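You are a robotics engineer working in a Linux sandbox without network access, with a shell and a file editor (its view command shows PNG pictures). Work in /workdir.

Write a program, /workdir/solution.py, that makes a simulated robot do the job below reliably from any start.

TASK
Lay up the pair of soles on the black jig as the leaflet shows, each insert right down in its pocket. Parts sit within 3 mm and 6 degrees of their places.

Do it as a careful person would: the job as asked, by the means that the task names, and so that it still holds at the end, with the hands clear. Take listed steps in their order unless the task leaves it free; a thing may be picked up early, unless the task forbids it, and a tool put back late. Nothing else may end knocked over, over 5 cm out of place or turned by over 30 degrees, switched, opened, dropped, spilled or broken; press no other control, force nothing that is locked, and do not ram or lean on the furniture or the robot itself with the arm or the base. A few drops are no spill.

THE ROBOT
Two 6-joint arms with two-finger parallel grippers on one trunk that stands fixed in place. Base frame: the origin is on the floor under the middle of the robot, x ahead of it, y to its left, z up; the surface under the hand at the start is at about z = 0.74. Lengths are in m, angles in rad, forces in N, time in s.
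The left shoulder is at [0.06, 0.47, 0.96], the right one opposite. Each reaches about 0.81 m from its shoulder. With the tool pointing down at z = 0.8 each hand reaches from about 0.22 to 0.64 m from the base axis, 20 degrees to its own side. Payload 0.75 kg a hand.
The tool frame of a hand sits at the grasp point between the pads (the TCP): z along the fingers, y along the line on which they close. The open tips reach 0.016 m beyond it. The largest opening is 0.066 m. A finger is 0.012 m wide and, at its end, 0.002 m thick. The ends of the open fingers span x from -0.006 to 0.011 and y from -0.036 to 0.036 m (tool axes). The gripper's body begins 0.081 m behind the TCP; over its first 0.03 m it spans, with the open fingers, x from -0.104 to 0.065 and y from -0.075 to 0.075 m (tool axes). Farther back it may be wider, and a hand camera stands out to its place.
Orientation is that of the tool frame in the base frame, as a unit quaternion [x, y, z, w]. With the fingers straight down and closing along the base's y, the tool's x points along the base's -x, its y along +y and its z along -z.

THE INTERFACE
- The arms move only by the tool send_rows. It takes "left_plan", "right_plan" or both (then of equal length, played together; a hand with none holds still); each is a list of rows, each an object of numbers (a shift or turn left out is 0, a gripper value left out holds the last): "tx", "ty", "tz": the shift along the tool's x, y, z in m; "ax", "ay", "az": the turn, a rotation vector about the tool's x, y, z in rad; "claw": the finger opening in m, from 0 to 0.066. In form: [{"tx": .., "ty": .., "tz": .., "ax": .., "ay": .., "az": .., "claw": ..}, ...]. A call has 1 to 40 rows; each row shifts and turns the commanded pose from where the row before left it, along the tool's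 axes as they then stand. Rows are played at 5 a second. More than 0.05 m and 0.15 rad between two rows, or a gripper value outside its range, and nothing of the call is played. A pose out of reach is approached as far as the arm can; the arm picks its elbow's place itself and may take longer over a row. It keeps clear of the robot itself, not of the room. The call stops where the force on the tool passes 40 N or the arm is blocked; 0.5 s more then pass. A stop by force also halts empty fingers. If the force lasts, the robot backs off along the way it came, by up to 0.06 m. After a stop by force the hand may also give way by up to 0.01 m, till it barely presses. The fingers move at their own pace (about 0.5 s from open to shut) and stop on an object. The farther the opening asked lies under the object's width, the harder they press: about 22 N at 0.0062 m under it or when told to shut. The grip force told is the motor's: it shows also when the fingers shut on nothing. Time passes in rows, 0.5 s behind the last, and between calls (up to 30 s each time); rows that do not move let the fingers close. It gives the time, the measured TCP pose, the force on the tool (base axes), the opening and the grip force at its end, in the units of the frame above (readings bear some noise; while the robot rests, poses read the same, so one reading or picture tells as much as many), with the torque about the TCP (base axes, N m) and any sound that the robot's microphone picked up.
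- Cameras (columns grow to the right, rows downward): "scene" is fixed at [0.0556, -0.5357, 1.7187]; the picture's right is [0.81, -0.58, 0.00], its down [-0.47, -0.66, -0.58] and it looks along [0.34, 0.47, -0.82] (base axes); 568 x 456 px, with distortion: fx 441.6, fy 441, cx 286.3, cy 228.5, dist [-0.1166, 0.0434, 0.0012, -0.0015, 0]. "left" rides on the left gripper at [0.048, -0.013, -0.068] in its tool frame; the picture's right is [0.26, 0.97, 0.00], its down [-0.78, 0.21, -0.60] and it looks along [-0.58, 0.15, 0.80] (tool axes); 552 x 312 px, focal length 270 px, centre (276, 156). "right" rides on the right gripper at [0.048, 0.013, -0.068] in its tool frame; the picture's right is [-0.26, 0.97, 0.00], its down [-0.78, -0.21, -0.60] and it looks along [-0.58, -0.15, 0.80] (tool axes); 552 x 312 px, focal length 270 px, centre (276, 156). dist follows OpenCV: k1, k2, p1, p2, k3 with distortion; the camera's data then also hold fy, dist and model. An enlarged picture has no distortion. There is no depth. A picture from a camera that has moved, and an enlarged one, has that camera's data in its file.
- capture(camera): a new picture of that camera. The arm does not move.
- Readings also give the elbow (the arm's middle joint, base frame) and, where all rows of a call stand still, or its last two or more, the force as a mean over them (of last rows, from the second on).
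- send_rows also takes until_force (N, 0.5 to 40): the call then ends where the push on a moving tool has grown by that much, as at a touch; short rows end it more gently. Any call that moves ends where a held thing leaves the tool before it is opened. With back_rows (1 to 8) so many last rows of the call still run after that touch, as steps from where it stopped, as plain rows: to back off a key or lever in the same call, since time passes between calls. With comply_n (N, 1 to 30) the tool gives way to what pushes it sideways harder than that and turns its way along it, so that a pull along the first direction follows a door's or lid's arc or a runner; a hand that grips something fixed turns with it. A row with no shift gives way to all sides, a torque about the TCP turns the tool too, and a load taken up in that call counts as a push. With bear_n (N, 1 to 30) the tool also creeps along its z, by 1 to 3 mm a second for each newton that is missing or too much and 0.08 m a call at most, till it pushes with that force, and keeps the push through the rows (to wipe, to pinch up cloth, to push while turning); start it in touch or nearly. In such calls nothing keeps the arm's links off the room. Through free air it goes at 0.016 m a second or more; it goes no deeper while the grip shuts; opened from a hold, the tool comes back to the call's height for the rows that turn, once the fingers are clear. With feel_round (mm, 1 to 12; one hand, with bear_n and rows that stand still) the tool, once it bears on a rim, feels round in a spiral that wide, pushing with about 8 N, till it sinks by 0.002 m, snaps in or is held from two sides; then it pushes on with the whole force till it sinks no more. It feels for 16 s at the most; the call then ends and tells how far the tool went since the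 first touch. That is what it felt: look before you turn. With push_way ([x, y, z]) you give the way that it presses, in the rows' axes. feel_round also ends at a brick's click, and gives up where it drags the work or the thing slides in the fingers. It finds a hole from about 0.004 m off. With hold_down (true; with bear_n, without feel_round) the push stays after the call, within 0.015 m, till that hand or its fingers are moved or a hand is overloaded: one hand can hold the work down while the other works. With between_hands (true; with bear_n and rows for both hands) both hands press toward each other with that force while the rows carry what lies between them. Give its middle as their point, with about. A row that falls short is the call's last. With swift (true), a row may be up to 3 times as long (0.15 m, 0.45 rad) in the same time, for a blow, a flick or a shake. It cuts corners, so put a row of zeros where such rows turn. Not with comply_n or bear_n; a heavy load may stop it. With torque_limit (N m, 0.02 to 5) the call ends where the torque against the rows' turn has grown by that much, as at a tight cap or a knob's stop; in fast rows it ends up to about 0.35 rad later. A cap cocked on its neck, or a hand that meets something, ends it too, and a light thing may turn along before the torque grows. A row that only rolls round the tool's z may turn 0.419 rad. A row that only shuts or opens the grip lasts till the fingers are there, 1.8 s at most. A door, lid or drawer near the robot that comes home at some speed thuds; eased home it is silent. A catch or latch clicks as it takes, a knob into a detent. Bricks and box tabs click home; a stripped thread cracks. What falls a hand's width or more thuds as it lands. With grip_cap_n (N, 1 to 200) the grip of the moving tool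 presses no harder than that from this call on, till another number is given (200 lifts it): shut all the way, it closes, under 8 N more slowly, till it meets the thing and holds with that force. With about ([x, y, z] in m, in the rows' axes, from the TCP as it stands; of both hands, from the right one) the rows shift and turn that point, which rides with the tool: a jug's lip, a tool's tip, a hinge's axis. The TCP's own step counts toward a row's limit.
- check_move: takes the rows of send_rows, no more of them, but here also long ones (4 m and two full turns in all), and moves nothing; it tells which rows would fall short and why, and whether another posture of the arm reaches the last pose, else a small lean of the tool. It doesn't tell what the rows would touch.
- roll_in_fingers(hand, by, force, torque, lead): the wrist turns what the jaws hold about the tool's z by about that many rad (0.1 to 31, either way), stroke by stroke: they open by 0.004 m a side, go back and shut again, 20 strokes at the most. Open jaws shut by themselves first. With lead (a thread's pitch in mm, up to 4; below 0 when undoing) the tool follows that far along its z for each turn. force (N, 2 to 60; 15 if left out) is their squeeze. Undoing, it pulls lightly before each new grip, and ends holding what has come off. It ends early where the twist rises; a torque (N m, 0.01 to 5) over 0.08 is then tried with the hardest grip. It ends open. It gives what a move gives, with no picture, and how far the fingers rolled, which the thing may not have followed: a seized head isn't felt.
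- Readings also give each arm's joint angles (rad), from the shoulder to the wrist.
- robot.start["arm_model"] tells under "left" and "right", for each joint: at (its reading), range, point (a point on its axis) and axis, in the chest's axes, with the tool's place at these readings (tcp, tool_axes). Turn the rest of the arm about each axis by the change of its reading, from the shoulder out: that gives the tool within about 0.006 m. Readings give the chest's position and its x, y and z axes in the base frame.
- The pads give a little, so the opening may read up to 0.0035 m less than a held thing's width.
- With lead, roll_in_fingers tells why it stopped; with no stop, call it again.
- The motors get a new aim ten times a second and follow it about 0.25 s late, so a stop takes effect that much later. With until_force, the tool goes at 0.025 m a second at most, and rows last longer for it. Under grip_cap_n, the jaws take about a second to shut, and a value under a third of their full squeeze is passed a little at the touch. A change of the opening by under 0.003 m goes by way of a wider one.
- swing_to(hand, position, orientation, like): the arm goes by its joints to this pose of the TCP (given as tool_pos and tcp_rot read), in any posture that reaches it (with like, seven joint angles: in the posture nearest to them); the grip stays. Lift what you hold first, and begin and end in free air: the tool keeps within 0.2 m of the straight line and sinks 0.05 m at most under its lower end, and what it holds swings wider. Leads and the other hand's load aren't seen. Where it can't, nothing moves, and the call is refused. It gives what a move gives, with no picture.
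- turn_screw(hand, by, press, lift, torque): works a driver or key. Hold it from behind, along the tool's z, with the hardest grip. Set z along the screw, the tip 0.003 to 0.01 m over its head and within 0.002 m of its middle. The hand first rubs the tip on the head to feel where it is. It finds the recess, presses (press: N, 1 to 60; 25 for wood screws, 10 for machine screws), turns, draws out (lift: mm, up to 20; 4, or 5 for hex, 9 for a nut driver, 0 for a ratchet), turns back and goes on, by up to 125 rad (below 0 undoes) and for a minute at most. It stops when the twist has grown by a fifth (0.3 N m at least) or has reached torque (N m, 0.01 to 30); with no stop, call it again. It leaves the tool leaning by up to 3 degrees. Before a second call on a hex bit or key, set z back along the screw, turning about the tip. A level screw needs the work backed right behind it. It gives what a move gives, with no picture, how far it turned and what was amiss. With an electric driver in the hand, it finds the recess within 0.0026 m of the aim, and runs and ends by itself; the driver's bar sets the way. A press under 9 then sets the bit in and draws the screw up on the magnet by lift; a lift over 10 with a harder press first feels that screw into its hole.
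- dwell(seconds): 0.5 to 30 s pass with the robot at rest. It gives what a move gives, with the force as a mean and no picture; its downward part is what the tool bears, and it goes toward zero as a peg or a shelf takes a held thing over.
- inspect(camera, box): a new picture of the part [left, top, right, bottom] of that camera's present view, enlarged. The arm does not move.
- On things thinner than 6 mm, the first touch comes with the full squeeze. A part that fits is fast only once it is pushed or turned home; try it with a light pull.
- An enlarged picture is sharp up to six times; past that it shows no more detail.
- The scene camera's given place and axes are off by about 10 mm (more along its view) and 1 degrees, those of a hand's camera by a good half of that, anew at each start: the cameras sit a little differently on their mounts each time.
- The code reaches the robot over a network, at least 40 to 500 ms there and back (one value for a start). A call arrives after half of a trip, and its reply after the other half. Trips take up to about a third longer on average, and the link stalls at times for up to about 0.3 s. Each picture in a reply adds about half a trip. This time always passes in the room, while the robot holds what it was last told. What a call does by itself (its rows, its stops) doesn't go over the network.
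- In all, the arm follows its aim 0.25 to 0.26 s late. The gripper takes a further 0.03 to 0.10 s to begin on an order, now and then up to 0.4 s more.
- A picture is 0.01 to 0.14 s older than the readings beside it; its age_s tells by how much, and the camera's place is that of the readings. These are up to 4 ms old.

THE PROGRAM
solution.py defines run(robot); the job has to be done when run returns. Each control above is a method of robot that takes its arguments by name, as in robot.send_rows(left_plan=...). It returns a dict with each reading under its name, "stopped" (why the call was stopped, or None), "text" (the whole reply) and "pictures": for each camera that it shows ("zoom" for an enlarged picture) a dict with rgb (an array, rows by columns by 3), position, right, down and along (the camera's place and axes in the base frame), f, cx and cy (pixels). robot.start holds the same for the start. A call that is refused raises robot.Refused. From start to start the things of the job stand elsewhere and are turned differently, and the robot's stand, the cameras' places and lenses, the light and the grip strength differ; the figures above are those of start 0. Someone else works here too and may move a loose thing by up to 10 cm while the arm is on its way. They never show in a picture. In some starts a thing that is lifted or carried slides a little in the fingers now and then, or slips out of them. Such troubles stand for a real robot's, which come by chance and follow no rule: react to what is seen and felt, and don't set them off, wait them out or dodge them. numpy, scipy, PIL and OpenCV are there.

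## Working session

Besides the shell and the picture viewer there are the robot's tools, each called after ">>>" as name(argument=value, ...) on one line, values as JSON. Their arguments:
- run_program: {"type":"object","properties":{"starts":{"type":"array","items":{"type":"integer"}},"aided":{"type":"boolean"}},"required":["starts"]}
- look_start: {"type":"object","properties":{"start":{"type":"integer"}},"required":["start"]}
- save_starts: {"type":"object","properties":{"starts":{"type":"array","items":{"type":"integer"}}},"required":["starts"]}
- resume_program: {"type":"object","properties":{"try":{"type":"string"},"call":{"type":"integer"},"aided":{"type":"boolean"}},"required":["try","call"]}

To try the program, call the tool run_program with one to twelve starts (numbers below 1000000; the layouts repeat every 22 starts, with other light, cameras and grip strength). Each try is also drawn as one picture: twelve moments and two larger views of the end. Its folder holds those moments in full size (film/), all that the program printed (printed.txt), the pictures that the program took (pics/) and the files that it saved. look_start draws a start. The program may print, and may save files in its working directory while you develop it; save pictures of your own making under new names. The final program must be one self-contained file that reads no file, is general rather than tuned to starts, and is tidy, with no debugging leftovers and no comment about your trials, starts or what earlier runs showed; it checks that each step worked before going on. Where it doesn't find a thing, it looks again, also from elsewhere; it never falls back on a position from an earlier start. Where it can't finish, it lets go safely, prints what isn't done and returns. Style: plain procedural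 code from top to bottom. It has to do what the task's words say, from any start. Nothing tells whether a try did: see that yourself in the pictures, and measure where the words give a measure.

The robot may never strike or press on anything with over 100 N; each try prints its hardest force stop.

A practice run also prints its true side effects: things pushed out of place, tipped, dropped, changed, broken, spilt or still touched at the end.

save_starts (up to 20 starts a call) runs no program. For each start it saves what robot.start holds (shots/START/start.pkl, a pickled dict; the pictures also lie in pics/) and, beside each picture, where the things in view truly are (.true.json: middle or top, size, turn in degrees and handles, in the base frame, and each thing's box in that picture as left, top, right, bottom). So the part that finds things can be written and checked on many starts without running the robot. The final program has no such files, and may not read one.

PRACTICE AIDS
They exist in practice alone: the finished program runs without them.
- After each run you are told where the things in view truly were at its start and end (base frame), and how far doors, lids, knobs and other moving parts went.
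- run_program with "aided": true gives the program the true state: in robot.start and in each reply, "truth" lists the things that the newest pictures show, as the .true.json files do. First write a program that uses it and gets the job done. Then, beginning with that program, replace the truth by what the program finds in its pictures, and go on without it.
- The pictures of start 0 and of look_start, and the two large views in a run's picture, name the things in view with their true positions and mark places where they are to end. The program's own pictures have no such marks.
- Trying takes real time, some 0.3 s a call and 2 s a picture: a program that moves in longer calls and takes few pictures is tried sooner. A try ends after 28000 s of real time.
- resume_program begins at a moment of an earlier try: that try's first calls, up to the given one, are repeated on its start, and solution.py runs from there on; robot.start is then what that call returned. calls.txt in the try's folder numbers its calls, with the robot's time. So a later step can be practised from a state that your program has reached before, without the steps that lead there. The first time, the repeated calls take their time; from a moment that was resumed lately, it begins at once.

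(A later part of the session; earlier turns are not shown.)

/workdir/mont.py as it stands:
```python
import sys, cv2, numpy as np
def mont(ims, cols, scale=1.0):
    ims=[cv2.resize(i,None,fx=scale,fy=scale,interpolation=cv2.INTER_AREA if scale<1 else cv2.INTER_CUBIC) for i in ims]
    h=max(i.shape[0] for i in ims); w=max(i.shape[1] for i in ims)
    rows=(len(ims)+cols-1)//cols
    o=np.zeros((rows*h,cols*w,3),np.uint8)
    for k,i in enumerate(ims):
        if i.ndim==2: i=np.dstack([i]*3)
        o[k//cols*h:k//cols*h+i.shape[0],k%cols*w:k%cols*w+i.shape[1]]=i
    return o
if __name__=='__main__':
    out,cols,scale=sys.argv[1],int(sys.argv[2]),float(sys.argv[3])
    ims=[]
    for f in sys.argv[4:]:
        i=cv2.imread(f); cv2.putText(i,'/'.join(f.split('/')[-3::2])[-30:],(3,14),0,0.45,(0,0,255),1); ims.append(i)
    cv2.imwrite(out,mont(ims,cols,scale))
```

```bash
cd /workdir && sed -n '150,400p' runs/017_start0/notes.txt | cut -c1-190
```

```text
628.2   gripped [-0.5149  0.1578 -0.3782] [-0.5993  0.4639 -0.4724] width 14.9 of 16.0
637.7   held fit 0.86 seen 0.60 wider 0.11 [-0.4304 -0.2229  0.1915 -0.     -0.2602 -7.4357]
637.7   seat fit 1.00 seen 0.30 [-0.041  -0.2178 -0.0904 -0.0275  0.0041 -0.8834]
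640.0   held fit 0.97 seen 0.60 wider 0.18 [-0.1221 -0.1609  0.2822  0.      0.7853  0.4819]
640.0   seat fit 1.00 seen 0.52 [ 0.0235  0.0753 -0.1365 -0.0104 -0.1896 -0.2396]
644.3   over [ 0.5157 -0.0288  8.056   1.4876 -3.5945  2.319 ]
645.7   in [ 1.0509  0.3208  4.4096  1.2562 -6.3701  2.0189] depth 3.8
654.0   pressed [0.9216 0.9548 1.5016]
659.1   seat fit 0.94 seen 1.15 [-0.142   0.9276 -0.1654 -0.0135 -0.2317 -2.4934]
659.1   look shank 2 fit 0.95 seen 2.00 wider -0.23 [  2.0392   1.1129   1.0436   0.     -41.2223 -11.7078] z 0.7706
659.1   CHECK shank right side 2.1 up -0.0 2.4 {'centre': [0.466, -0.117, 0.775], 'yaw': -1.0, 'tilt': 4, 'foot_top_z': [0.77, 0.78]}
659.1 CHECKPOINT 375 left shank
659.1 plan shank left cost 0.0 take 0.0 lean 0.42 True [0.4646 0.0175 0.7695] -0.01
667.2   look shank 1 fit 1.00 seen 1.00 wider 0.29 [ 0.7602  2.6968  2.4547  0.0001 -1.4459 19.1348] z 0.7425
669.5   look shank 2 fit 0.98 seen 2.00 wider 0.45 [ 0.2355 -1.4708 -5.0393 -0.      4.3091 -1.1099] z 0.7374
677.4   gripped [-0.4015  0.6965  0.7363] [-1.4246  0.5881  0.527 ] width 15.2 of 16.0
684.2   held fit 0.86 seen 0.58 wider 0.19 [-0.0987  0.8646  0.3105 -0.0001 14.9073 -9.0173]
684.2   seat fit 1.00 seen 0.44 [ 0.1021 -0.1237  0.0394 -0.0772 -0.0853 -0.5163]
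686.7   held fit 0.96 seen 0.58 wider 0.38 [-0.1056  0.281   0.3473 -0.      9.4274 -0.6734]
686.7   seat fit 0.99 seen 0.76 [-0.1475  0.0701  0.0221 -0.0811 -0.2031 -0.4743]
691.2   over [-0.5029 -0.163  10.1216 -5.6647  3.7188  3.8744]
692.6   in [ 0.0722 -0.5311  4.5253 -5.8537 -0.1353  3.584 ] depth 2.9
693.8   in [  0.4678  -1.1914   3.7258 -11.8965  -3.7133   2.1357] depth 2.9
702.2   pressed [ 0.7131 -0.7187  0.2442]
707.8   seat fit 1.00 seen 1.25 [-0.0334 -0.4164 -0.2261 -0.0676 -0.2476  1.3163]
707.8   look shank 2 fit 0.99 seen 1.96 wider -0.19 [-0.176   0.0015 -0.3859  0.0012 19.9881  0.4998] z 0.7691
707.8   CHECK shank left side 0.4 up -0.8 0.5 {'centre': [0.463, 0.019, 0.773], 'yaw': 0.0, 'tilt': 0, 'foot_top_z': [0.77, 0.776]}
707.8 CHECKPOINT 406 right pad
707.8 plan pad right cost 0.0 take 0.0 lean 0.42 True [ 0.5325 -0.1115  0.7634] -0.01
719.0   look pad 1 fit 1.00 seen 0.77 wider 0.04 [ 1.5606 -0.4208  0.1982  0.      0.     49.9955] z 0.7402
721.4   look pad 2 fit 1.00 seen 1.77 wider 0.07 [-0.1898  0.0388 -0.576  -0.      0.     -3.833 ] z 0.7396
729.3   gripped [-1.6751  0.3293  0.2975] [-1.9722  0.4305  0.0951] width 45.0 of 46.0
739.7   held fit 0.97 seen 0.77 wider 0.03 [-0.1874  0.6108 -0.0135 -0.     -0.      7.1501]
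739.7   seat fit 0.99 seen 0.45 [ 0.0401 -0.0366 -0.0036  0.0017  0.0555 -0.5448]
741.9   held fit 1.00 seen 0.77 wider 0.04 [ -0.0497   0.1323   0.0099  -0.      -0.     -10.9202]
741.9   seat fit 0.99 seen 0.77 [ 0.0021  0.0554 -0.0601  0.0215  0.0392 -0.6464]
746.2   over [-0.6271 -0.652   9.4604 -3.129  -5.434   0.3921]
747.6   in [-1.0974  0.8352  5.1133 -1.8481 -7.6986  2.389 ] depth 3.9
748.8   in [-0.6341  1.0558  4.9193  0.0664 -9.7343  2.7041] depth 3.9
757.3   pressed [0.5426 1.6767 0.2657]
762.4   seat fit 0.96 seen 1.21 [ 0.3041 -0.0464  0.0197  0.0969 -0.1999 -0.306 ]
762.4   look pad 2 fit 1.00 seen 1.56 wider -0.06 [0.4952 0.5312 0.381  0.     0.     5.4558] z 0.7637
762.4   CHECK pad right side 0.7 up 0.4 0.4 {'centre': [0.533, -0.109, 0.768], 'yaw': 180.0, 'tilt': 0, 'foot_top_z': [0.764, 0.773]}
762.4 CHECKPOINT 437 left pad
762.4 plan pad right cost 0.7 take 0.0 lean 0.52 True [0.5331 0.0092 0.7632] -0.01
768.2   look pad 1 fit 1.00 seen 1.00 wider -0.00 [ 0.5502 -1.0498  1.2444  0.      0.     75.9556] z 0.7412
770.4   look pad 2 fit 1.00 seen 2.00 wider 0.25 [-0.1816  0.9433 -2.3908  0.      0.     -1.8707] z 0.7389
778.1   gripped [-1.4792  0.1085 -1.126 ] [-1.0939 -0.3082 -1.5416] width 47.7 of 48.8
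787.0   held fit 1.00 seen 0.81 wider 0.15 [-0.7836 -0.7924  0.165  -0.     -0.      4.014 ]
787.0   seat fit 0.96 seen 0.28 [ 0.0433  0.4729 -0.0204 -0.037   0.0485 -0.2098]
789.2   held fit 0.97 seen 0.81 wider 0.16 [ -0.074    0.159    0.1504  -0.      -0.     -14.3463]
789.2   seat fit 0.89 seen 0.64 [ 0.026   0.0788  0.0182  0.0019 -0.0316 -0.5428]
793.5   over [ 0.0575  0.3544 10.5026 -4.686  -2.882  -0.5386]
795.0   in [ 0.6958  0.2749  6.8441 -2.4702 -6.4947  1.1647] depth 5.7
796.2   in [  1.2032   0.5928   6.7514  -0.0664 -10.5041   3.5909] depth 5.7
805.2   pressed [1.1833 1.535  0.8591]
810.6   seat fit 0.99 seen 1.09 [-0.8408  0.3115  0.1659 -0.0508 -0.3075  1.1686]
810.6   look pad 2 fit 1.00 seen 1.50 wider -0.05 [-0.7765  0.4524  0.7431 -0.      0.     16.5071] z 0.7640
810.6   CHECK pad left side 0.5 up 0.6 0.6 {'centre': [0.531, 0.012, 0.768], 'yaw': 1.0, 'tilt': 0, 'foot_top_z': [0.764, 0.773]}
```

```bash
cd /workdir && grep -v "look \|seat fit\|likeliest" runs/017_start1/notes.txt | cut -c1-200 | awk 'NR>3' | sed -n '1,220p'
```

```text
173.6 fingertips right 1.0 [ 0.4515  0.3935  0.3482 -1.3574  0.0886  1.7653]
173.6 CHECKPOINT 68 ready
173.6 plan shank right cost 5.4 take 0.0 lean 0.15 False [ 0.41 -0.23  0.74] 0.26
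223.9   gripped [-0.8021 -0.5882 -0.6609] [-0.9932 -0.6911 -1.3785] width 14.6 of 16.0
232.9   held fit 0.96 seen 0.54 wider 0.09 [  1.9031  -0.3333   0.0206  -0.      16.5492 -13.3869]
242.2   laid [-1.0676 -0.3006  0.1192 -2.4923  0.1516  4.7358]
245.9 CHECKPOINT 88 right outsole
245.9 plan right outsole left cost 5.7 take 0.0 lean 0.61 False [0.5095 0.0365 0.752 ] 0.26
269.5   gripped [-3.2265  1.0498 -2.3755] [-3.1241  0.6631 -2.6754] width 57.6 of 56.4
278.7   held fit 0.95 seen 0.28 wider -0.00 [ 1.8814 -0.8547 -0.5443 16.8406 -3.8579 -8.9326]
289.4   laid [  1.5526  -1.1934   6.0935  -2.7703 -21.9919   2.7229]
290.6 CALL 109 send_rows stopped in row 1 (left hand): the force on the tool passed its limit at 40 N (the readings are from after the stop); the commanded pose is now the measured one time_s: 290.6 l
292.7 plan right outsole right cost 0.0 take 0.0 lean 0.52 True [ 0.4805 -0.1035  0.752 ] 0.02
316.1   blocked [-3.6087 -5.6464 -0.2799]
318.4 plan right outsole right cost 1.0 take 1.0 lean 0.42 True [ 0.4805 -0.1035  0.752 ] 0.02
323.8   moved [ -1.3692 -12.3758  -1.3741 -51.0955  43.9322 -48.067 ]
323.8 plan right outsole right cost 1.3 take 1.0 lean 0.61 True [ 0.4805 -0.1035  0.752 ] 0.02
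339.8   gripped [-0.8751 -0.8025 -0.3829] [-0.6811 -0.897  -0.5471] width 56.4 of 56.4
345.1   held fit 0.91 seen 0.35 wider -0.00 [  1.322   -1.5747   0.1092   0.2287 -49.6354  -2.8895]
348.7   held fit 0.93 seen 0.35 wider -0.00 [ 0.067  -0.0199  0.1315 -3.1266 -1.0481  0.4232]
354.3   over [ 1.1496 -0.5523 11.8286 -1.3899 -5.942  -5.9584]
356.6   held fit 0.93 seen 0.35 wider -0.00 [ 0.007  -0.0107  0.0462 -2.5605 -0.9699  0.2951]
362.4   over [  0.3386  -1.3991  11.757    3.7637 -10.1229  -3.9693]
364.4   in [  0.3734  -2.0273   1.5086   1.9902 -14.4114  -6.7869] depth 0.0
373.4   CHECK right outsole right side 1.0 up -0.0 1.8 {'centre': [0.48, -0.111, 0.761], 'yaw': 0.0, 'tilt': 0, 'foot_top_z': [0.752, 0.771]}
373.4 CHECKPOINT 157 left outsole
373.4 plan left outsole left cost 0.0 take 0.0 lean 0.42 True [0.4785 0.0165 0.752 ] 0.02
394.4   gripped [-0.2455  0.4332 -0.5035] [-0.0697  0.3718 -1.0145] width 56.6 of 56.4
399.4   held fit 0.75 seen 0.33 wider -0.00 [1.3896 0.8201 0.2565 2.1729 4.5425 1.4431]
403.1   held fit 0.90 seen 0.33 wider -0.00 [-0.187  -0.0129 -0.0857 -0.7588  1.3837  0.8753]
408.9   over [ 0.9177 -0.3264 12.4237 -3.7251 -7.5157 -0.5481]
411.1   in [  0.9809   0.3448   5.5081  -6.0309 -13.14     3.6612] depth 0.0
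412.6   in [  1.2838   0.4205   5.2132  -6.4479 -13.1677   5.6227] depth 0.0
414.1   in [  1.6312   0.8116   2.6502  -7.4799 -15.6585  11.7641] depth 0.0
422.7   CHECK left outsole left side 1.7 up 2.2 5.4 {'centre': [0.482, 0.01, 0.764], 'yaw': 0.0, 'tilt': 2, 'foot_top_z': [0.751, 0.777]}
422.7 plan left outsole left cost 0.0 take 0.0 lean 0.42 True [0.4785 0.0165 0.752 ] 0.02
439.3   gripped [ 0.855  -0.2906 -2.6106] [ 2.0061  1.6217 -3.251 ] width 57.0 of 56.4
443.9   held fit 0.81 seen 0.32 wider -0.00 [  1.5816   2.0972   0.1188  -8.7361 -21.8945  -0.9308]
447.8   held fit 0.99 seen 0.32 wider -0.00 [-0.1437 -0.0269 -0.0917 -9.6973  2.0584  1.6417]
453.6   over [-0.5092  2.2735 10.612  11.6622  2.4537 -1.2438]
455.9   held fit 0.96 seen 0.32 wider -0.00 [ 0.0299 -0.0238 -0.04   -5.6447  0.1887  0.1249]
461.6   over [  2.1507  -2.9192  23.2278 -18.8108 -10.882    1.4672]
463.7   held fit 0.94 seen 0.33 wider -0.00 [ 0.0491 -0.0166 -0.0567 -5.3979  0.7112  0.7614]
469.8   over [  0.5706   0.1006  13.1982 -11.4745 -12.8252   3.3148]
471.9   in [  1.191    0.265    5.6035  -8.5777 -19.9177   2.3197] depth 0.0
473.5   in [  1.289    0.265    5.5021  -8.5829 -19.9066   2.3181] depth 0.0
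475.0   in [  1.5466   0.3145   5.4756  -8.1069 -21.8865   0.4259] depth 0.0
479.5   held fit 0.92 seen 0.33 wider -0.00 [ 0.1849  0.1181 -0.4397  0.0386 20.6341  3.7172]
485.2   over [ 1.2282 -0.9184 17.4431 -1.1429 -6.1219 -1.2179]
487.5   in [  3.0392  -2.2821   8.1083  -4.0099 -15.4399  -3.3953] depth 0.0
489.2   in [  3.5492  -2.3383   8.0748  -5.5297 -24.4196  -3.4408] depth 0.0
491.0   in [  3.3851  -1.9417   7.7982 -19.2095 -30.1456  -3.9827] depth 0.0
499.3   CHECK left outsole left side 2.5 up 0.7 7.5 {'centre': [0.483, 0.009, 0.765], 'yaw': 0.0, 'tilt': 6, 'foot_top_z': [0.751, 0.779]}
499.3 plan left outsole left cost 0.0 take 0.0 lean 0.42 True [0.4785 0.0165 0.752 ] 0.02
516.2   gripped [-0.8551 -2.0054  0.0947] [-0.1666 -0.9283 -0.9726] width 56.9 of 56.4
521.2   held fit 0.81 seen 0.33 wider -0.00 [ 1.597  -0.2882  0.5946 -9.1007 -4.1204  7.5019]
524.9   held fit 0.94 seen 0.33 wider -0.00 [ 0.0685 -0.0173  0.1125 -6.5147 -0.2588  0.5795]
530.6   over [-0.6052  0.078  13.6843 -1.7466 -3.5443  0.7824]
532.8   in [ 0.2566  1.2051  4.2896  0.4304 -4.3669 11.8333] depth 0.0
534.3   in [ 0.8817  1.4053  3.5989 -2.3223 -4.5449 15.3664] depth 0.0
535.9   in [ 1.3639  1.5812  3.304  -3.0318 -6.7496 19.4011] depth 0.0
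540.1   held fit 0.95 seen 0.33 wider -0.00 [ -0.8904  -0.9281   0.7056 -12.7141  -2.6222 -21.1817]
546.2   over [ -0.2064  -0.8382  12.961  -18.0951 -18.1386   1.5162]
548.3   in [  0.5739  -1.3904   6.4549 -12.2692 -22.6703  -5.0823] depth 0.0
550.0   in [  1.0551  -1.3206   6.3403 -14.1129 -24.8382  -5.3891] depth 0.0
551.5   in [  1.2976  -1.4468   6.0456 -18.3891 -25.1247  -4.2203] depth 0.0
556.0   held fit 0.92 seen 0.32 wider -0.00 [ 0.2654  0.1578 -0.4197 -5.2711 23.5694  2.4366]
562.1   over [ 1.0255  0.6455 12.4258 -2.7009 -4.3438  4.3078]
564.2   in [  1.4368   0.191    6.0547   0.1697 -11.4264   3.3289] depth 0.0
565.9   in [  1.7021   0.2112   6.0442   0.2655 -13.4984   3.4099] depth 0.0
567.5   in [  1.9615   0.262    6.0539   0.472  -18.2233   3.645 ] depth 0.0
572.0   held fit 0.93 seen 0.30 wider -0.00 [-0.0964 -0.0088 -0.5309 -5.4608 20.1009  0.7942]
577.9   over [  1.3029  -2.9501  19.8735 -15.0108 -13.1418  -4.228 ]
588.1   CHECK left outsole left side 1.6 up 0.8 7.4 {'centre': [0.481, 0.009, 0.765], 'yaw': 0.0, 'tilt': 5, 'foot_top_z': [0.751, 0.778]}
588.1 plan left outsole left cost 0.0 take 0.0 lean 0.42 True [0.4785 0.0165 0.752 ] 0.02
604.8   gripped [-0.9109  2.0814 -0.7313] [-0.8976  1.5696 -0.456 ] width 56.6 of 56.4
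609.6   held fit 0.79 seen 0.34 wider -0.00 [  0.7486   2.1844  -0.2434  12.2761 -10.0568  -2.7941]
613.3   held fit 0.93 seen 0.34 wider -0.00 [-0.0651 -0.0285 -0.0574 -0.0072  1.0559  0.0797]
619.1   over [-0.5479  1.1567 11.7069 -2.2449 -6.8193  1.6234]
621.4   held fit 0.91 seen 0.34 wider -0.00 [-0.1235 -0.0109 -0.0253 -1.3124  1.591  -0.1116]
627.0   over [ 0.86   -0.9378 21.1922 -2.3176 -6.1228  3.2771]
629.6   in [  2.8272  -3.8679  10.0514  -8.9364 -17.8216   0.6575] depth 0.0
631.3   in [  3.4596  -4.2654   9.7326 -18.3524 -25.0847  -0.8566] depth 0.0
633.1   in [ -0.886    2.3046   2.4653 -14.9359 -17.9324   4.3234] depth 0.0
641.2   CHECK left outsole left side 0.7 up -0.1 2.5 {'centre': [0.48, 0.011, 0.761], 'yaw': 0.0, 'tilt': 0, 'foot_top_z': [0.752, 0.771]}
641.2 CHECKPOINT 315 right midsole
641.2 plan right midsole right cost 0.3 take 0.0 lean 0.10 True [ 0.4795 -0.1034  0.7562] 0.02
665.6   gripped [-0.8049  0.8951  0.0845] [-0.904  -0.0958 -0.2677] width 49.6 of 49.2
671.4   held fit 0.87 seen 0.63 wider -0.00 [ 0.0587 -0.3454  0.0839 -4.4058 -7.2477  1.5593]
674.9   held fit 0.96 seen 0.63 wider -0.00 [-0.101  -0.0202  0.1373 -0.1739  2.0745  0.7987]
680.5   over [ 0.0186 -0.2866 16.2485  3.6671  2.0729 -3.335 ]
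682.6   in [-0.278  -0.7127  1.7692  3.3709  1.9224 -5.7355] depth 1.2
690.8   CHECK right midsole right side 0.6 up -1.8 0.5 {'centre': [0.48, -0.111, 0.768], 'yaw': 0.0, 'tilt': 0, 'foot_top_z': [0.756, 0.779]}
690.8 CHECKPOINT 341 left midsole
690.8 plan left midsole right cost 5.1 take 0.1 lean 0.42 False [ 0.53 -0.29  0.74] 1.05
714.6   gripped [-0.713   0.0539 -0.6865] [-0.1523 -0.1148 -0.6321] width 50.3 of 49.2
723.4   held fit 0.88 seen 0.47 wider -0.00 [-1.5656  1.103  -0.1646 15.0141  7.9215  4.4611]
732.4   laid [-0.73   -0.9424  0.1902 -2.62   -4.6378 -0.8439]
735.9 plan left midsole right cost 0.1 take 0.0 lean 0.52 True [0.4777 0.0163 0.7565] 0.02
756.3   gripped [ 0.1799  0.3064 -1.2436] [ 0.1749  0.493  -1.5196] width 49.7 of 49.2
771.1   held fit 0.89 seen 0.43 wider -0.00 [  0.754    0.05     0.0403   7.1539  -7.6538 -13.3571]
775.0   held fit 0.94 seen 0.43 wider -0.00 [-0.0579  0.0527 -0.1581  3.0625 -0.4006 -0.0925]
780.5   over [  0.7017   0.2562  14.9022 -11.3974   2.7112  -0.7275]
782.8   held fit 0.98 seen 0.43 wider -0.00 [-0.0296  0.0455 -0.1105  1.8942  1.4762  0.1046]
788.4   over [ 0.8867  1.1848 21.1215  4.7385 -5.3695  0.7911]
790.5   held fit 0.95 seen 0.43 wider -0.00 [-0.0215  0.0306 -0.0886  0.9477  0.7636  0.2746]
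796.1   over [  0.9152   1.0848  19.6574   5.3641 -12.0939  -5.3102]
798.4   in [  2.211    2.1681  12.1536   4.4361 -19.748   -1.4034] depth 2.0
800.1   in [  2.8571   1.7333  11.987    8.9521 -25.5773  -2.2542] depth 2.0
801.9   in [  2.993    1.432   11.8246  14.9153 -31.3481  -0.7159] depth 2.0
806.2   held fit 0.92 seen 0.41 wider -0.00 [-0.3333 -0.0823 -0.431  -4.6446 27.3553  0.8424]
811.9   over [  0.6661   1.7046  24.4906 -10.6098   2.8299  -1.0829]
823.1   CHECK left midsole left side 0.3 up -3.2 -0.4 {'centre': [0.48, 0.011, 0.768], 'yaw': 0.0, 'tilt': 0, 'foot_top_z': [0.756, 0.779]}
823.1 CHECKPOINT 407 right cushion
823.1 plan cushion left cost 0.0 take 0.0 lean 0.52 True [ 0.3992 -0.1073  0.7663] -1.29
845.3   gripped [-0.5481  1.5475 -1.0983] [-0.5372  1.5512 -1.3878] width 32.1 of 34.0
856.3   held fit 1.00 seen 0.69 wider -0.06 [ 1.3363  0.4951 -0.0501  0.      0.      0.    ]
859.4   held fit 1.00 seen 0.69 wider -0.03 [-0.0099 -0.0534 -0.0218  0.     -0.      0.    ]
865.1   over [ 0.1016  0.5186 12.1048  1.9197 -4.845   2.4859]
866.8   in [ 0.6092  1.2584  8.1792  2.3748 -6.1753  5.6213] depth 6.3
868.4   in [  1.2284   1.3125   7.7918   0.8503 -12.3072   8.4079] depth 6.3
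869.9   in [  1.394    1.441    7.6791   1.7204 -14.095   10.3818] depth 6.3
880.4   pressed [ 0.7455 -1.6766  0.0411]
887.2   CHECK cushion right side 0.5 up 0.9 0.9 {'centre': [0.4, -0.113, 0.773], 'yaw': -21.0, 'tilt': 0, 'foot_top_z': [0.767, 0.779]}
887.2 CHECKPOINT 439 left cushion
887.2 plan cushion left cost 0.0 take 0.0 lean 0.42 True [0.3978 0.018  0.7661] 0.02
910.5   gripped [ 0.8222  0.1258 -0.0705] [ 1.1033 -0.0724  0.0293] width 31.8 of 34.0
915.6   held fit 1.00 seen 0.69 wider 0.13 [ 1.2192 -0.6273  0.0993  0.      0.      0.    ]
918.9   held fit 1.00 seen 0.69 wider 0.06 [ 0.0125 -0.1012  0.0508  0.     -0.      0.    ]
924.6   over [-0.7473 -0.3994 14.7014 -3.0054 -9.5823 -4.3818]
927.0   held fit 1.00 seen 0.69 wider 0.07 [-0.0182  0.0447  0.0553  0.     -0.      0.    ]
932.5   over [-0.1689 -0.821  20.9512 -8.8562 -5.1273  2.002 ]
934.6   in [  1.6131  -4.0734  10.5067 -20.1576 -12.8897   0.3086] depth 5.3
936.4   in [  2.481   -4.1544   9.4237 -29.6573 -22.2511  -1.0651] depth 5.3
938.1   in [  1.3606  -0.7118   9.4147 -29.8857 -24.9226   1.3136] depth 5.3
942.4   held fit 0.97 seen 0.69 wider 0.11 [-0.0902 -0.0223  0.0862  0.      0.      0.    ]
948.1   over [-0.8574  1.852  12.0329 10.1987 -5.6285  0.3604]
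949.9   in [ 0.2888 -0.0861  9.6218  6.6988 -5.6202 -2.4559] depth 5.4
951.4   in [ 0.5781 -0.2899  9.5234  6.6793 -5.5616 -2.4775] depth 5.4
953.0   in [ 1.4114 -1.2703  9.1777 -1.0757 -7.8024 -4.016 ] depth 5.4
957.2   held fit 0.97 seen 0.69 wider 0.08 [ 0.0114  0.0311  0.0572  0.      0.     -0.    ]
963.0   over [  1.222   -0.5036  18.2165 -11.7292 -12.2969  -2.1931]
965.1   in [  2.1365  -3.415    9.2164 -28.1421 -17.8093   1.0409] depth 5.5
966.9   in [  2.2691  -3.5742   9.0403 -31.9384 -22.7173   0.5535] depth 5.5
968.6   in [  0.4366   1.7254   5.3819 -28.956  -21.5798  -2.5279] depth 5.5
978.9   pressed [ 1.3016 -2.4704 -0.6596]
985.5   CHECK cushion left side 0.6 up 0.2 0.2 {'centre': [0.401, 0.011, 0.773], 'yaw': 18.0, 'tilt': 0, 'foot_top_z': [0.767, 0.779]}
985.5 CHECKPOINT 493 right shank
985.5 plan shank right cost 0.0 take 0.0 lean 0.42 True [ 0.4606 -0.1128  0.7693] 0.02
1009.8   gripped [-1.9838 -0.0186 -0.215 ] [-2.1917 -0.1157 -0.6252] width 14.6 of 16.0
1019.5   held fit 0.74 seen 0.56 wider -0.24 [ 0.1049 -0.0956  0.0366 -0.0001 16.4456  7.007 ]
1022.6   held fit 1.00 seen 0.58 wider 0.10 [  0.0373  -0.4149  -0.1407  -0.     -14.321   -5.4186]
1028.4   over [-0.9106  0.199   8.4126  1.9683 -7.1097 -1.7009]
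1030.8   held fit 1.00 seen 0.58 wider 0.11 [-0.0149 -0.002  -0.043   0.     -7.1907 -1.1806]
1036.6   over [-0.2398 -0.0865  9.0846  7.3682 -8.8987 -0.3547]
1038.3   in [  1.5522  -0.3122   4.5366   9.4652 -20.0578   0.1779] depth 3.4
1039.9   in [  1.6498  -0.4183   4.3313   9.8822 -19.9964  -1.774 ] depth 3.4
1049.6   pressed [1.733  1.4512 0.3894]
1056.2   CHECK shank right side 0.2 up -0.1 2.4 {'centre': [0.461, -0.119, 0.773], 'yaw': 0.0, 'tilt': 0, 'foot_top_z': [0.77, 0.776]}
1056.2 CHECKPOINT 529 left shank
1056.2 plan shank right cost 0.3 take 0.0 lean 0.61 True [0.4595 0.0237 0.7692] 0.02
1075.0   gripped [-1.5054 -3.0081  0.1157] [-1.3017 -2.9042  0.1202] width 14.8 of 16.0
1082.4   held fit 0.69 seen 0.60 wider 0.36 [  1.0468  -0.8788   0.513   -0.     -11.0738  -4.766 ]
1085.7   held fit 0.93 seen 0.60 wider 0.24 [-0.0587  0.0636  0.4403  0.     -5.366  -0.8596]
1091.3   over [ 0.7921 -0.6095  8.649   3.5442  1.8542 -2.0304]
1093.7   held fit 1.00 seen 0.58 wider 0.22 [-0.1516 -0.05    0.4775 -0.     -3.9919  0.527 ]
1099.1   over [ 1.0839  2.2047 15.3708  2.6882 -8.5116 -0.3832]
1101.3   held fit 1.00 seen 0.58 wider 0.18 [-0.0371 -0.0297  0.3317 -0.     -1.0052  0.7301]
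1106.7   over [ 0.1155  0.7382 15.7213 -8.5046  2.4801  2.262 ]
1108.6   in [ 0.9392  1.9607  8.6395  0.3014 -4.8842  0.8126] depth 4.4
1110.2   in [ 1.2314  2.6337  7.9903  6.0624 -6.6747  2.5312] depth 4.4
1111.9   in [  0.5865   1.1388   4.8808   3.5887 -10.4445   3.8555] depth 4.4
1122.3   pressed [0.6956 1.261  3.9917]
1129.3   CHECK shank left side 0.8 up 1.2 3.2 {'centre': [0.463, 0.019, 0.775], 'yaw': -176.0, 'tilt': 24, 'foot_top_z': [0.769, 0.781]}
1129.3 plan shank left cost 1.9 take 0.3 lean 0.52 True [0.4604 0.0236 0.7693] 0.02
1151.7   gripped [-0.0242 -1.0599 -1.1984] [-0.3192 -0.2537 -1.4637] width 14.3 of 16.0
1154.1   NOT HELD 0.0047
1157.6 plan shank left cost 0.2 take 0.2 lean 0.52 True [0.4604 0.0236 0.7693] 0.02
1177.0   gripped [-0.2829  1.0232  0.3585] [-0.2204 -0.1668  0.2382] width 5.0 of 16.0
1177.0   NOT HELD 0.005
1180.9 plan shank right cost 4.6 take 4.3 lean 0.61 True [0.4604 0.0236 0.7693] 0.02
1205.1   gripped [-0.1593 -0.5541  0.6977] [ 0.5305 -1.0476  0.6561] width 5.0 of 16.0
1205.1   NOT HELD 0.005
1209.6 plan shank left cost 3.1 take 2.4 lean 0.52 True [0.4604 0.0236 0.7693] 0.02
1233.8   gripped [-0.2945 -0.1613  0.3249] [-0.9073 -0.6855  0.3139] width 4.7 of 16.0
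1233.8   NOT HELD 0.0047
1242.3 plan shank right cost 5.1 take 4.1 lean 0.61 True [0.4604 0.0236 0.7693] 0.02
1285.8 plan shank left cost 0.0 take 0.0 lean 0.42 True [0.4604 0.0236 0.7693] 0.02
1333.1 plan shank left cost 9.1 take 7.6 lean 0.42 True [0.4604 0.0236 0.7693] 0.02
1375.4 plan shank left cost 15.9 take 15.2 lean 0.30 True [0.4604 0.0236 0.7693] 0.02
1410.6 plan shank right cost 0.7 take 0.1 lean 0.70 True [0.4604 0.0236 0.7693] 0.02
1449.6 plan shank left cost 0.0 take 0.0 lean 0.42 True [0.4604 0.0236 0.7693] 0.02
1497.9 plan shank right cost 5.3 take 4.4 lean 0.61 True [0.4604 0.0236 0.7693] 0.02
```

```bash
cd /workdir && head -70 runs/017_start3/notes.txt | cut -c1-200
```

```text
77.7 calibrated left 9 0.20079488655983713
77.7 fingertips left 1.0 [ 0.0857 -1.4939  0.3945  1.7038  0.0374 -2.2586]
152.0 calibrated right 9 0.19706431748291897
152.0 fingertips right 1.0 [ 0.284   0.86   -0.595  -2.0505 -0.0033  4.0684]
152.0 likeliest left outsole [0.71, 0.3, 0.23, 0.12] [0.5628 0.1631 0.7396]
152.0 likeliest right outsole [0.72, 0.3, 0.27, -0.05] [0.4964 0.3832 0.7396]
152.0 likeliest left midsole [0.83, 0.36, 0.3, 0.28] [ 0.5145 -0.2797  0.7398]
152.0 likeliest right midsole [0.8, 0.46, 0.3, 0.07] [ 0.6371 -0.416   0.7402]
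152.0 likeliest cushion [0.85, 0.73, 0.3, 0.29] [0.436 0.292 0.74 ]
152.0 likeliest shank [0.78, 0.49, 0.42, 0.39] [ 0.5522 -0.0682  0.752 ]
152.0 likeliest pad [0.94, 0.86, 0.4, 0.33] [ 0.366 -0.38   0.74 ]
152.0 likeliest cushion [0.73, 0.3, 0.29, 0.27] [0.35  0.144 0.74 ]
152.0 likeliest shank [0.49, 0.42, 0.39, 0.35] [0.4202 0.0378 0.752 ]
152.0 likeliest pad [0.86, 0.4, 0.33, 0.3] [ 0.354 -0.298  0.74 ]
152.0 CHECKPOINT 69 ready
152.0 plan shank left cost inf take inf lean 0.15 True [ 0.5382 -0.0622  0.77  ] -0.02
195.8 likeliest shank [0.4, 0.39, 0.39, 0.35] [ 0.5642 -0.1302  0.752 ]
195.8 plan shank right cost 9.1 take 3.4 lean 0.52 False [ 0.35 -0.2   0.74] 2.62
207.0   look shank 1 fit 0.08 seen 1.00 wider 0.01 [ 9.893  18.3403  0.4696  0.0087 -0.3702 75.1675] z 0.7525
222.2 likeliest shank [0.44, 0.43, 0.41, 0.4] [ 0.4142 -0.1362  0.752 ]
222.2 plan shank right cost 5.4 take 0.0 lean 0.42 False [ 0.35 -0.2   0.74] 2.62
228.3   look shank 1 fit 0.48 seen 1.00 wider 0.05 [  3.7502  -7.1045   2.3718   0.0111  -4.084  -14.5834] z 0.7544
248.2 likeliest shank [0.7, 0.44, 0.33, 0.3] [ 0.3442 -0.2582  0.74  ]
248.2 plan shank right cost 5.8 take 0.0 lean 0.42 False [ 0.35 -0.2   0.74] 2.62
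261.1   look shank 1 fit 0.46 seen 1.00 wider 0.01 [ -6.6311   4.3777   0.7151  -0.3031  -0.1999 449.0974] z 0.7527
286.3 likeliest shank [0.3, 0.24, 0.24, 0.21] False
336.5 likeliest shank [0.45, 0.41, 0.38, 0.34] [ 0.5522 -0.0682  0.752 ]
336.5 plan shank left cost 11.0 take 1.4 lean 0.70 False [0.41 0.13 0.74] -1.57
346.7   look shank 1 fit 1.00 seen 1.00 wider 0.51 [  0.9538   0.6387   0.1969   0.0058 116.6882 108.3207] z 0.7522
349.0   look shank 2 fit 0.95 seen 2.00 wider 0.27 [-0.9678  1.041   2.5086 -0.0024 50.7027  5.8405] z 0.7548
349.0   moved [  0.1775   1.585    2.8075  -2.4032 167.3496 114.1879]
349.0 plan shank left cost inf take inf lean 0.15 True [ 0.5382 -0.0622  0.77  ] -0.02
376.4 likeliest shank [0.42, 0.4, 0.4, 0.39] [ 0.4142 -0.1082  0.752 ]
376.4 plan shank right cost 5.6 take 0.0 lean 0.10 False [ 0.35 -0.2   0.74] 2.62
382.6   look shank 1 fit 0.46 seen 1.00 wider 0.02 [ -1.2255  -6.1547   1.4834  -0.0023  18.2058 -10.2096] z 0.7535
402.3 likeliest shank [0.41, 0.39, 0.39, 0.37] [ 0.4162 -0.1582  0.752 ]
402.3 plan shank right cost 5.3 take 0.0 lean 0.42 False [ 0.35 -0.2   0.74] 2.62
413.9   look shank 1 fit 0.54 seen 1.00 wider -0.16 [   6.9742    3.7358   -0.1153   -0.2078  -21.1362 -484.7024] z 0.7519
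429.6 likeliest shank [0.43, 0.32, 0.32, 0.31] [0.4122 0.0178 0.752 ]
429.6 plan shank right cost 5.8 take 0.0 lean 0.42 False [ 0.35 -0.2   0.74] 2.62
442.0   look shank 1 fit 0.56 seen 0.85 wider 0.00 [  3.8113   1.9589   1.3188  -0.0016   6.165  298.2113] z 0.7533
467.2 likeliest shank [0.43, 0.3, 0.24, 0.23] [ 0.2522 -0.1822  0.74  ]
467.2 CHECKPOINT 165 right outsole
467.2 plan right outsole left cost 12.7 take 0.0 lean 0.42 False [0.5  0.34 0.74] 1.57
473.8   look right outsole 1 fit 0.99 seen 0.47 wider -0.00 [-1.2923 -0.1132 -1.904  -2.5566 13.0802 -6.04  ] z 0.7377
476.4   look right outsole 2 fit 0.96 seen 1.05 wider -0.00 [ 0.7041 -0.0587  0.7336  3.2169 -5.3025 -0.0579] z 0.7385
484.5   gripped [-1.8397  1.8854 -1.0823] [-1.7446  1.3796 -1.356 ] width 56.6 of 56.4
491.1   held fit 0.92 seen 0.31 wider -0.00 [ 1.4465 -1.6938  0.0871 -3.7241  2.7597  2.6695]
498.6   laid [-0.0777  2.2201 -0.9557 -1.9548  2.6979  1.8441]
501.7 plan right outsole left cost 6.7 take 0.0 lean 0.70 False [ 0.4982 -0.0322  0.752 ] 1.83
509.2   look right outsole 1 fit 1.00 seen 0.53 wider -0.00 [-0.1284 -0.34   -4.0251 45.2005 48.5308 -5.3222] z 0.7360
511.7   look right outsole 2 fit 0.85 seen 1.11 wider -0.00 [  0.2698   0.4849   2.1788  12.7697 -24.398    3.2401] z 0.7382
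519.7   gripped [-1.0412  0.112  -0.0264] [0.2642 0.1123 0.3593] width 57.7 of 56.4
525.5   held fit 0.99 seen 0.35 wider -0.00 [  0.2382  -1.3871  -0.4938 -15.3524 -19.5873 -18.4989]
534.2   laid [-4.9317  0.1975  3.7377 -0.9822 20.9877  0.4563]
537.5 plan right outsole right cost 0.0 take 0.0 lean 0.52 True [ 0.5371 -0.1222  0.752 ] -0.02
555.5   look right outsole 1 fit 0.95 seen 0.41 wider 0.00 [  0.781    0.2306   7.9197 -27.4011 -41.2843 -20.413 ] z 0.7599
558.2   look right outsole 2 fit 0.94 seen 1.02 wider 0.00 [ -0.4456  -0.2477  -0.7658 -35.6313  -1.6346  -0.2204] z 0.7591
568.8   blocked [-13.4712  -2.46    -1.3989]
571.3 plan right outsole right cost 1.0 take 1.0 lean 0.42 True [ 0.5371 -0.1222  0.752 ] -0.02
573.3   look right outsole 1 fit 1.00 seen 0.42 wider 0.00 [ -0.475    1.67     0.1908  16.4133   9.2983 -14.4693] z 0.7592
575.9   look right outsole 2 fit 0.99 seen 1.02 wider 0.00 [ -0.3422  -0.1598  -0.2335 -18.9602  -7.8473  -0.975 ] z 0.7590
585.4   gripped [-0.4286 -0.2514  0.3268] [-0.0838  0.2679 -0.3054] width 56.9 of 56.4
597.9   held fit 0.86 seen 0.36 wider -0.00 [-0.9015 -0.3814 -0.457   5.2895 -1.424  -0.2673]
597.9   seat fit 0.92 seen 0.08 [ 0.093   0.1418  0.0015 -0.003  -0.018   0.0261]
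600.7   held fit 0.92 seen 0.35 wider -0.00 [-0.0996 -0.0278 -0.0874  6.0964  1.3127 -0.4523]
600.7   seat fit 0.89 seen 0.14 [ 0.3108  0.3423  0.0312  0.0878  0.0643 -0.176 ]
605.2   over [ -0.271   -0.47    12.0045 -10.534    5.1712  -0.1579]
607.1   in [ 1.5544  0.1242  3.7404 -8.7864  1.5515  2.793 ] depth 0.0
608.4   in [ 2.4592  1.0128  3.7823 -8.0768 -2.1331  9.2157] depth 0.0
```

```bash
cd /workdir && ls runs/017_start1 | head -30; ls runs/017_start1/film; cat off.py
```

```text
calls.txt
film
film.png
log.pkl
notes.txt
pics
printed.txt
solution.py
state157.pkl
state315.pkl
state341.pkl
state407.pkl
state439.pkl
state493.pkl
state529.pkl
state68.pkl
state88.pkl
00_0s.png
01_46s.png
02_98s.png
03_146s.png
04_250s.png
05_349s.png
06_536s.png
07_743s.png
08_973s.png
09_1142s.png
10_1341s.png
11_1523s.png
import pickle,glob,sys,os
import numpy as np
np.set_printoptions(precision=4, suppress=True, linewidth=200)
for _f in sorted(glob.glob('/workdir/src/[a-h]_*.py')):
    if 'dev' not in _f: exec(compile(open(_f).read(),_f,'exec'))
from mont import mont
def note(*a): print(*a)
def wr(n,im): cv2.imwrite('/workdir/tmp/'+n+'.png',np.clip(im,0,255).astype(np.uint8)[...,::-1] if im.ndim==3 else im)
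def load(run,name=None):
    name=name or ('log2.pkl' if os.path.exists(f'/workdir/runs/{run}/log2.pkl') else 'log.pkl');L,a,w=pickle.load(open(f'/workdir/runs/{run}/{name}','rb'));arms.clear();arms.update(a);[(v.update(tips=np.eye(4)) if "tips" not in v else 0) for v in arms.values()];world.clear();world.update(w);return L
def draw(p,things=(),s=1,text=None):
    im=cv2.resize(p['rgb'],None,fx=s,fy=s,interpolation=cv2.INTER_CUBIC)
    for (th,T),col in zip(things,itertools.cycle([(255,0,0),(255,0,255),(255,255,0),(0,255,255)])):
        ic=inverse(camera_of(p))@T;pts,_,_,v,g=match_edges(th,ic,p,clear_view(p),2)
        for u in (project(p,apply(ic,pts))[v]+.5)*s-.5: cv2.circle(im,tuple(np.round(u*16).astype(int)),14,col,-1,cv2.LINE_AA,4)
    cv2.putText(im,text or f"{p.get('n')} {p.get('tag')}",(3,18),0,.6,(255,0,0),2)
    return im
```

```bash
cd /workdir && ls runs/017_start1/*.png runs/017_start3/*.png; sed -n '1,6p' runs/017_start1/notes.txt | cut -c1-200; grep -n "" runs/017_start1/calls.txt | sed -n '95,112p' | cut -c1-200
```

```text
runs/017_start1/film.png
runs/017_start3/film.png
86.7 calibrated left 9 0.25799517013049517
86.7 fingertips left 1.0 [-0.2421 -1.3491  2.3041 -2.7163 -0.0014  3.8765]
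173.6 calibrated right 9 0.2398836688307943
173.6 fingertips right 1.0 [ 0.4515  0.3935  0.3482 -1.3574  0.0886  1.7653]
173.6 likeliest left outsole [0.69, 0.3, 0.29, 0.07] [0.5448 0.1776 0.7399]
173.6 likeliest right outsole [0.68, 0.3, 0.15, 0.08] [0.4576 0.3965 0.739 ]
95:95 263.1 s send_rows
96:96 264.7 s send_rows
97:97 266.2 s send_rows
98:98 268.0 s send_rows
99:99 269.5 s send_rows
100:100 271.7 s send_rows
101:101 278.7 s send_rows
102:102 279.1 s capture
103:103 281.3 s send_rows
104:104 283.3 s send_rows
105:105 284.8 s send_rows
106:106 286.3 s send_rows
107:107 287.8 s send_rows
108:108 289.4 s send_rows
109:109 290.6 s send_rows
110:110 292.7 s send_rows
111:111 296.6 s send_rows
112:112 300.5 s send_rows
```

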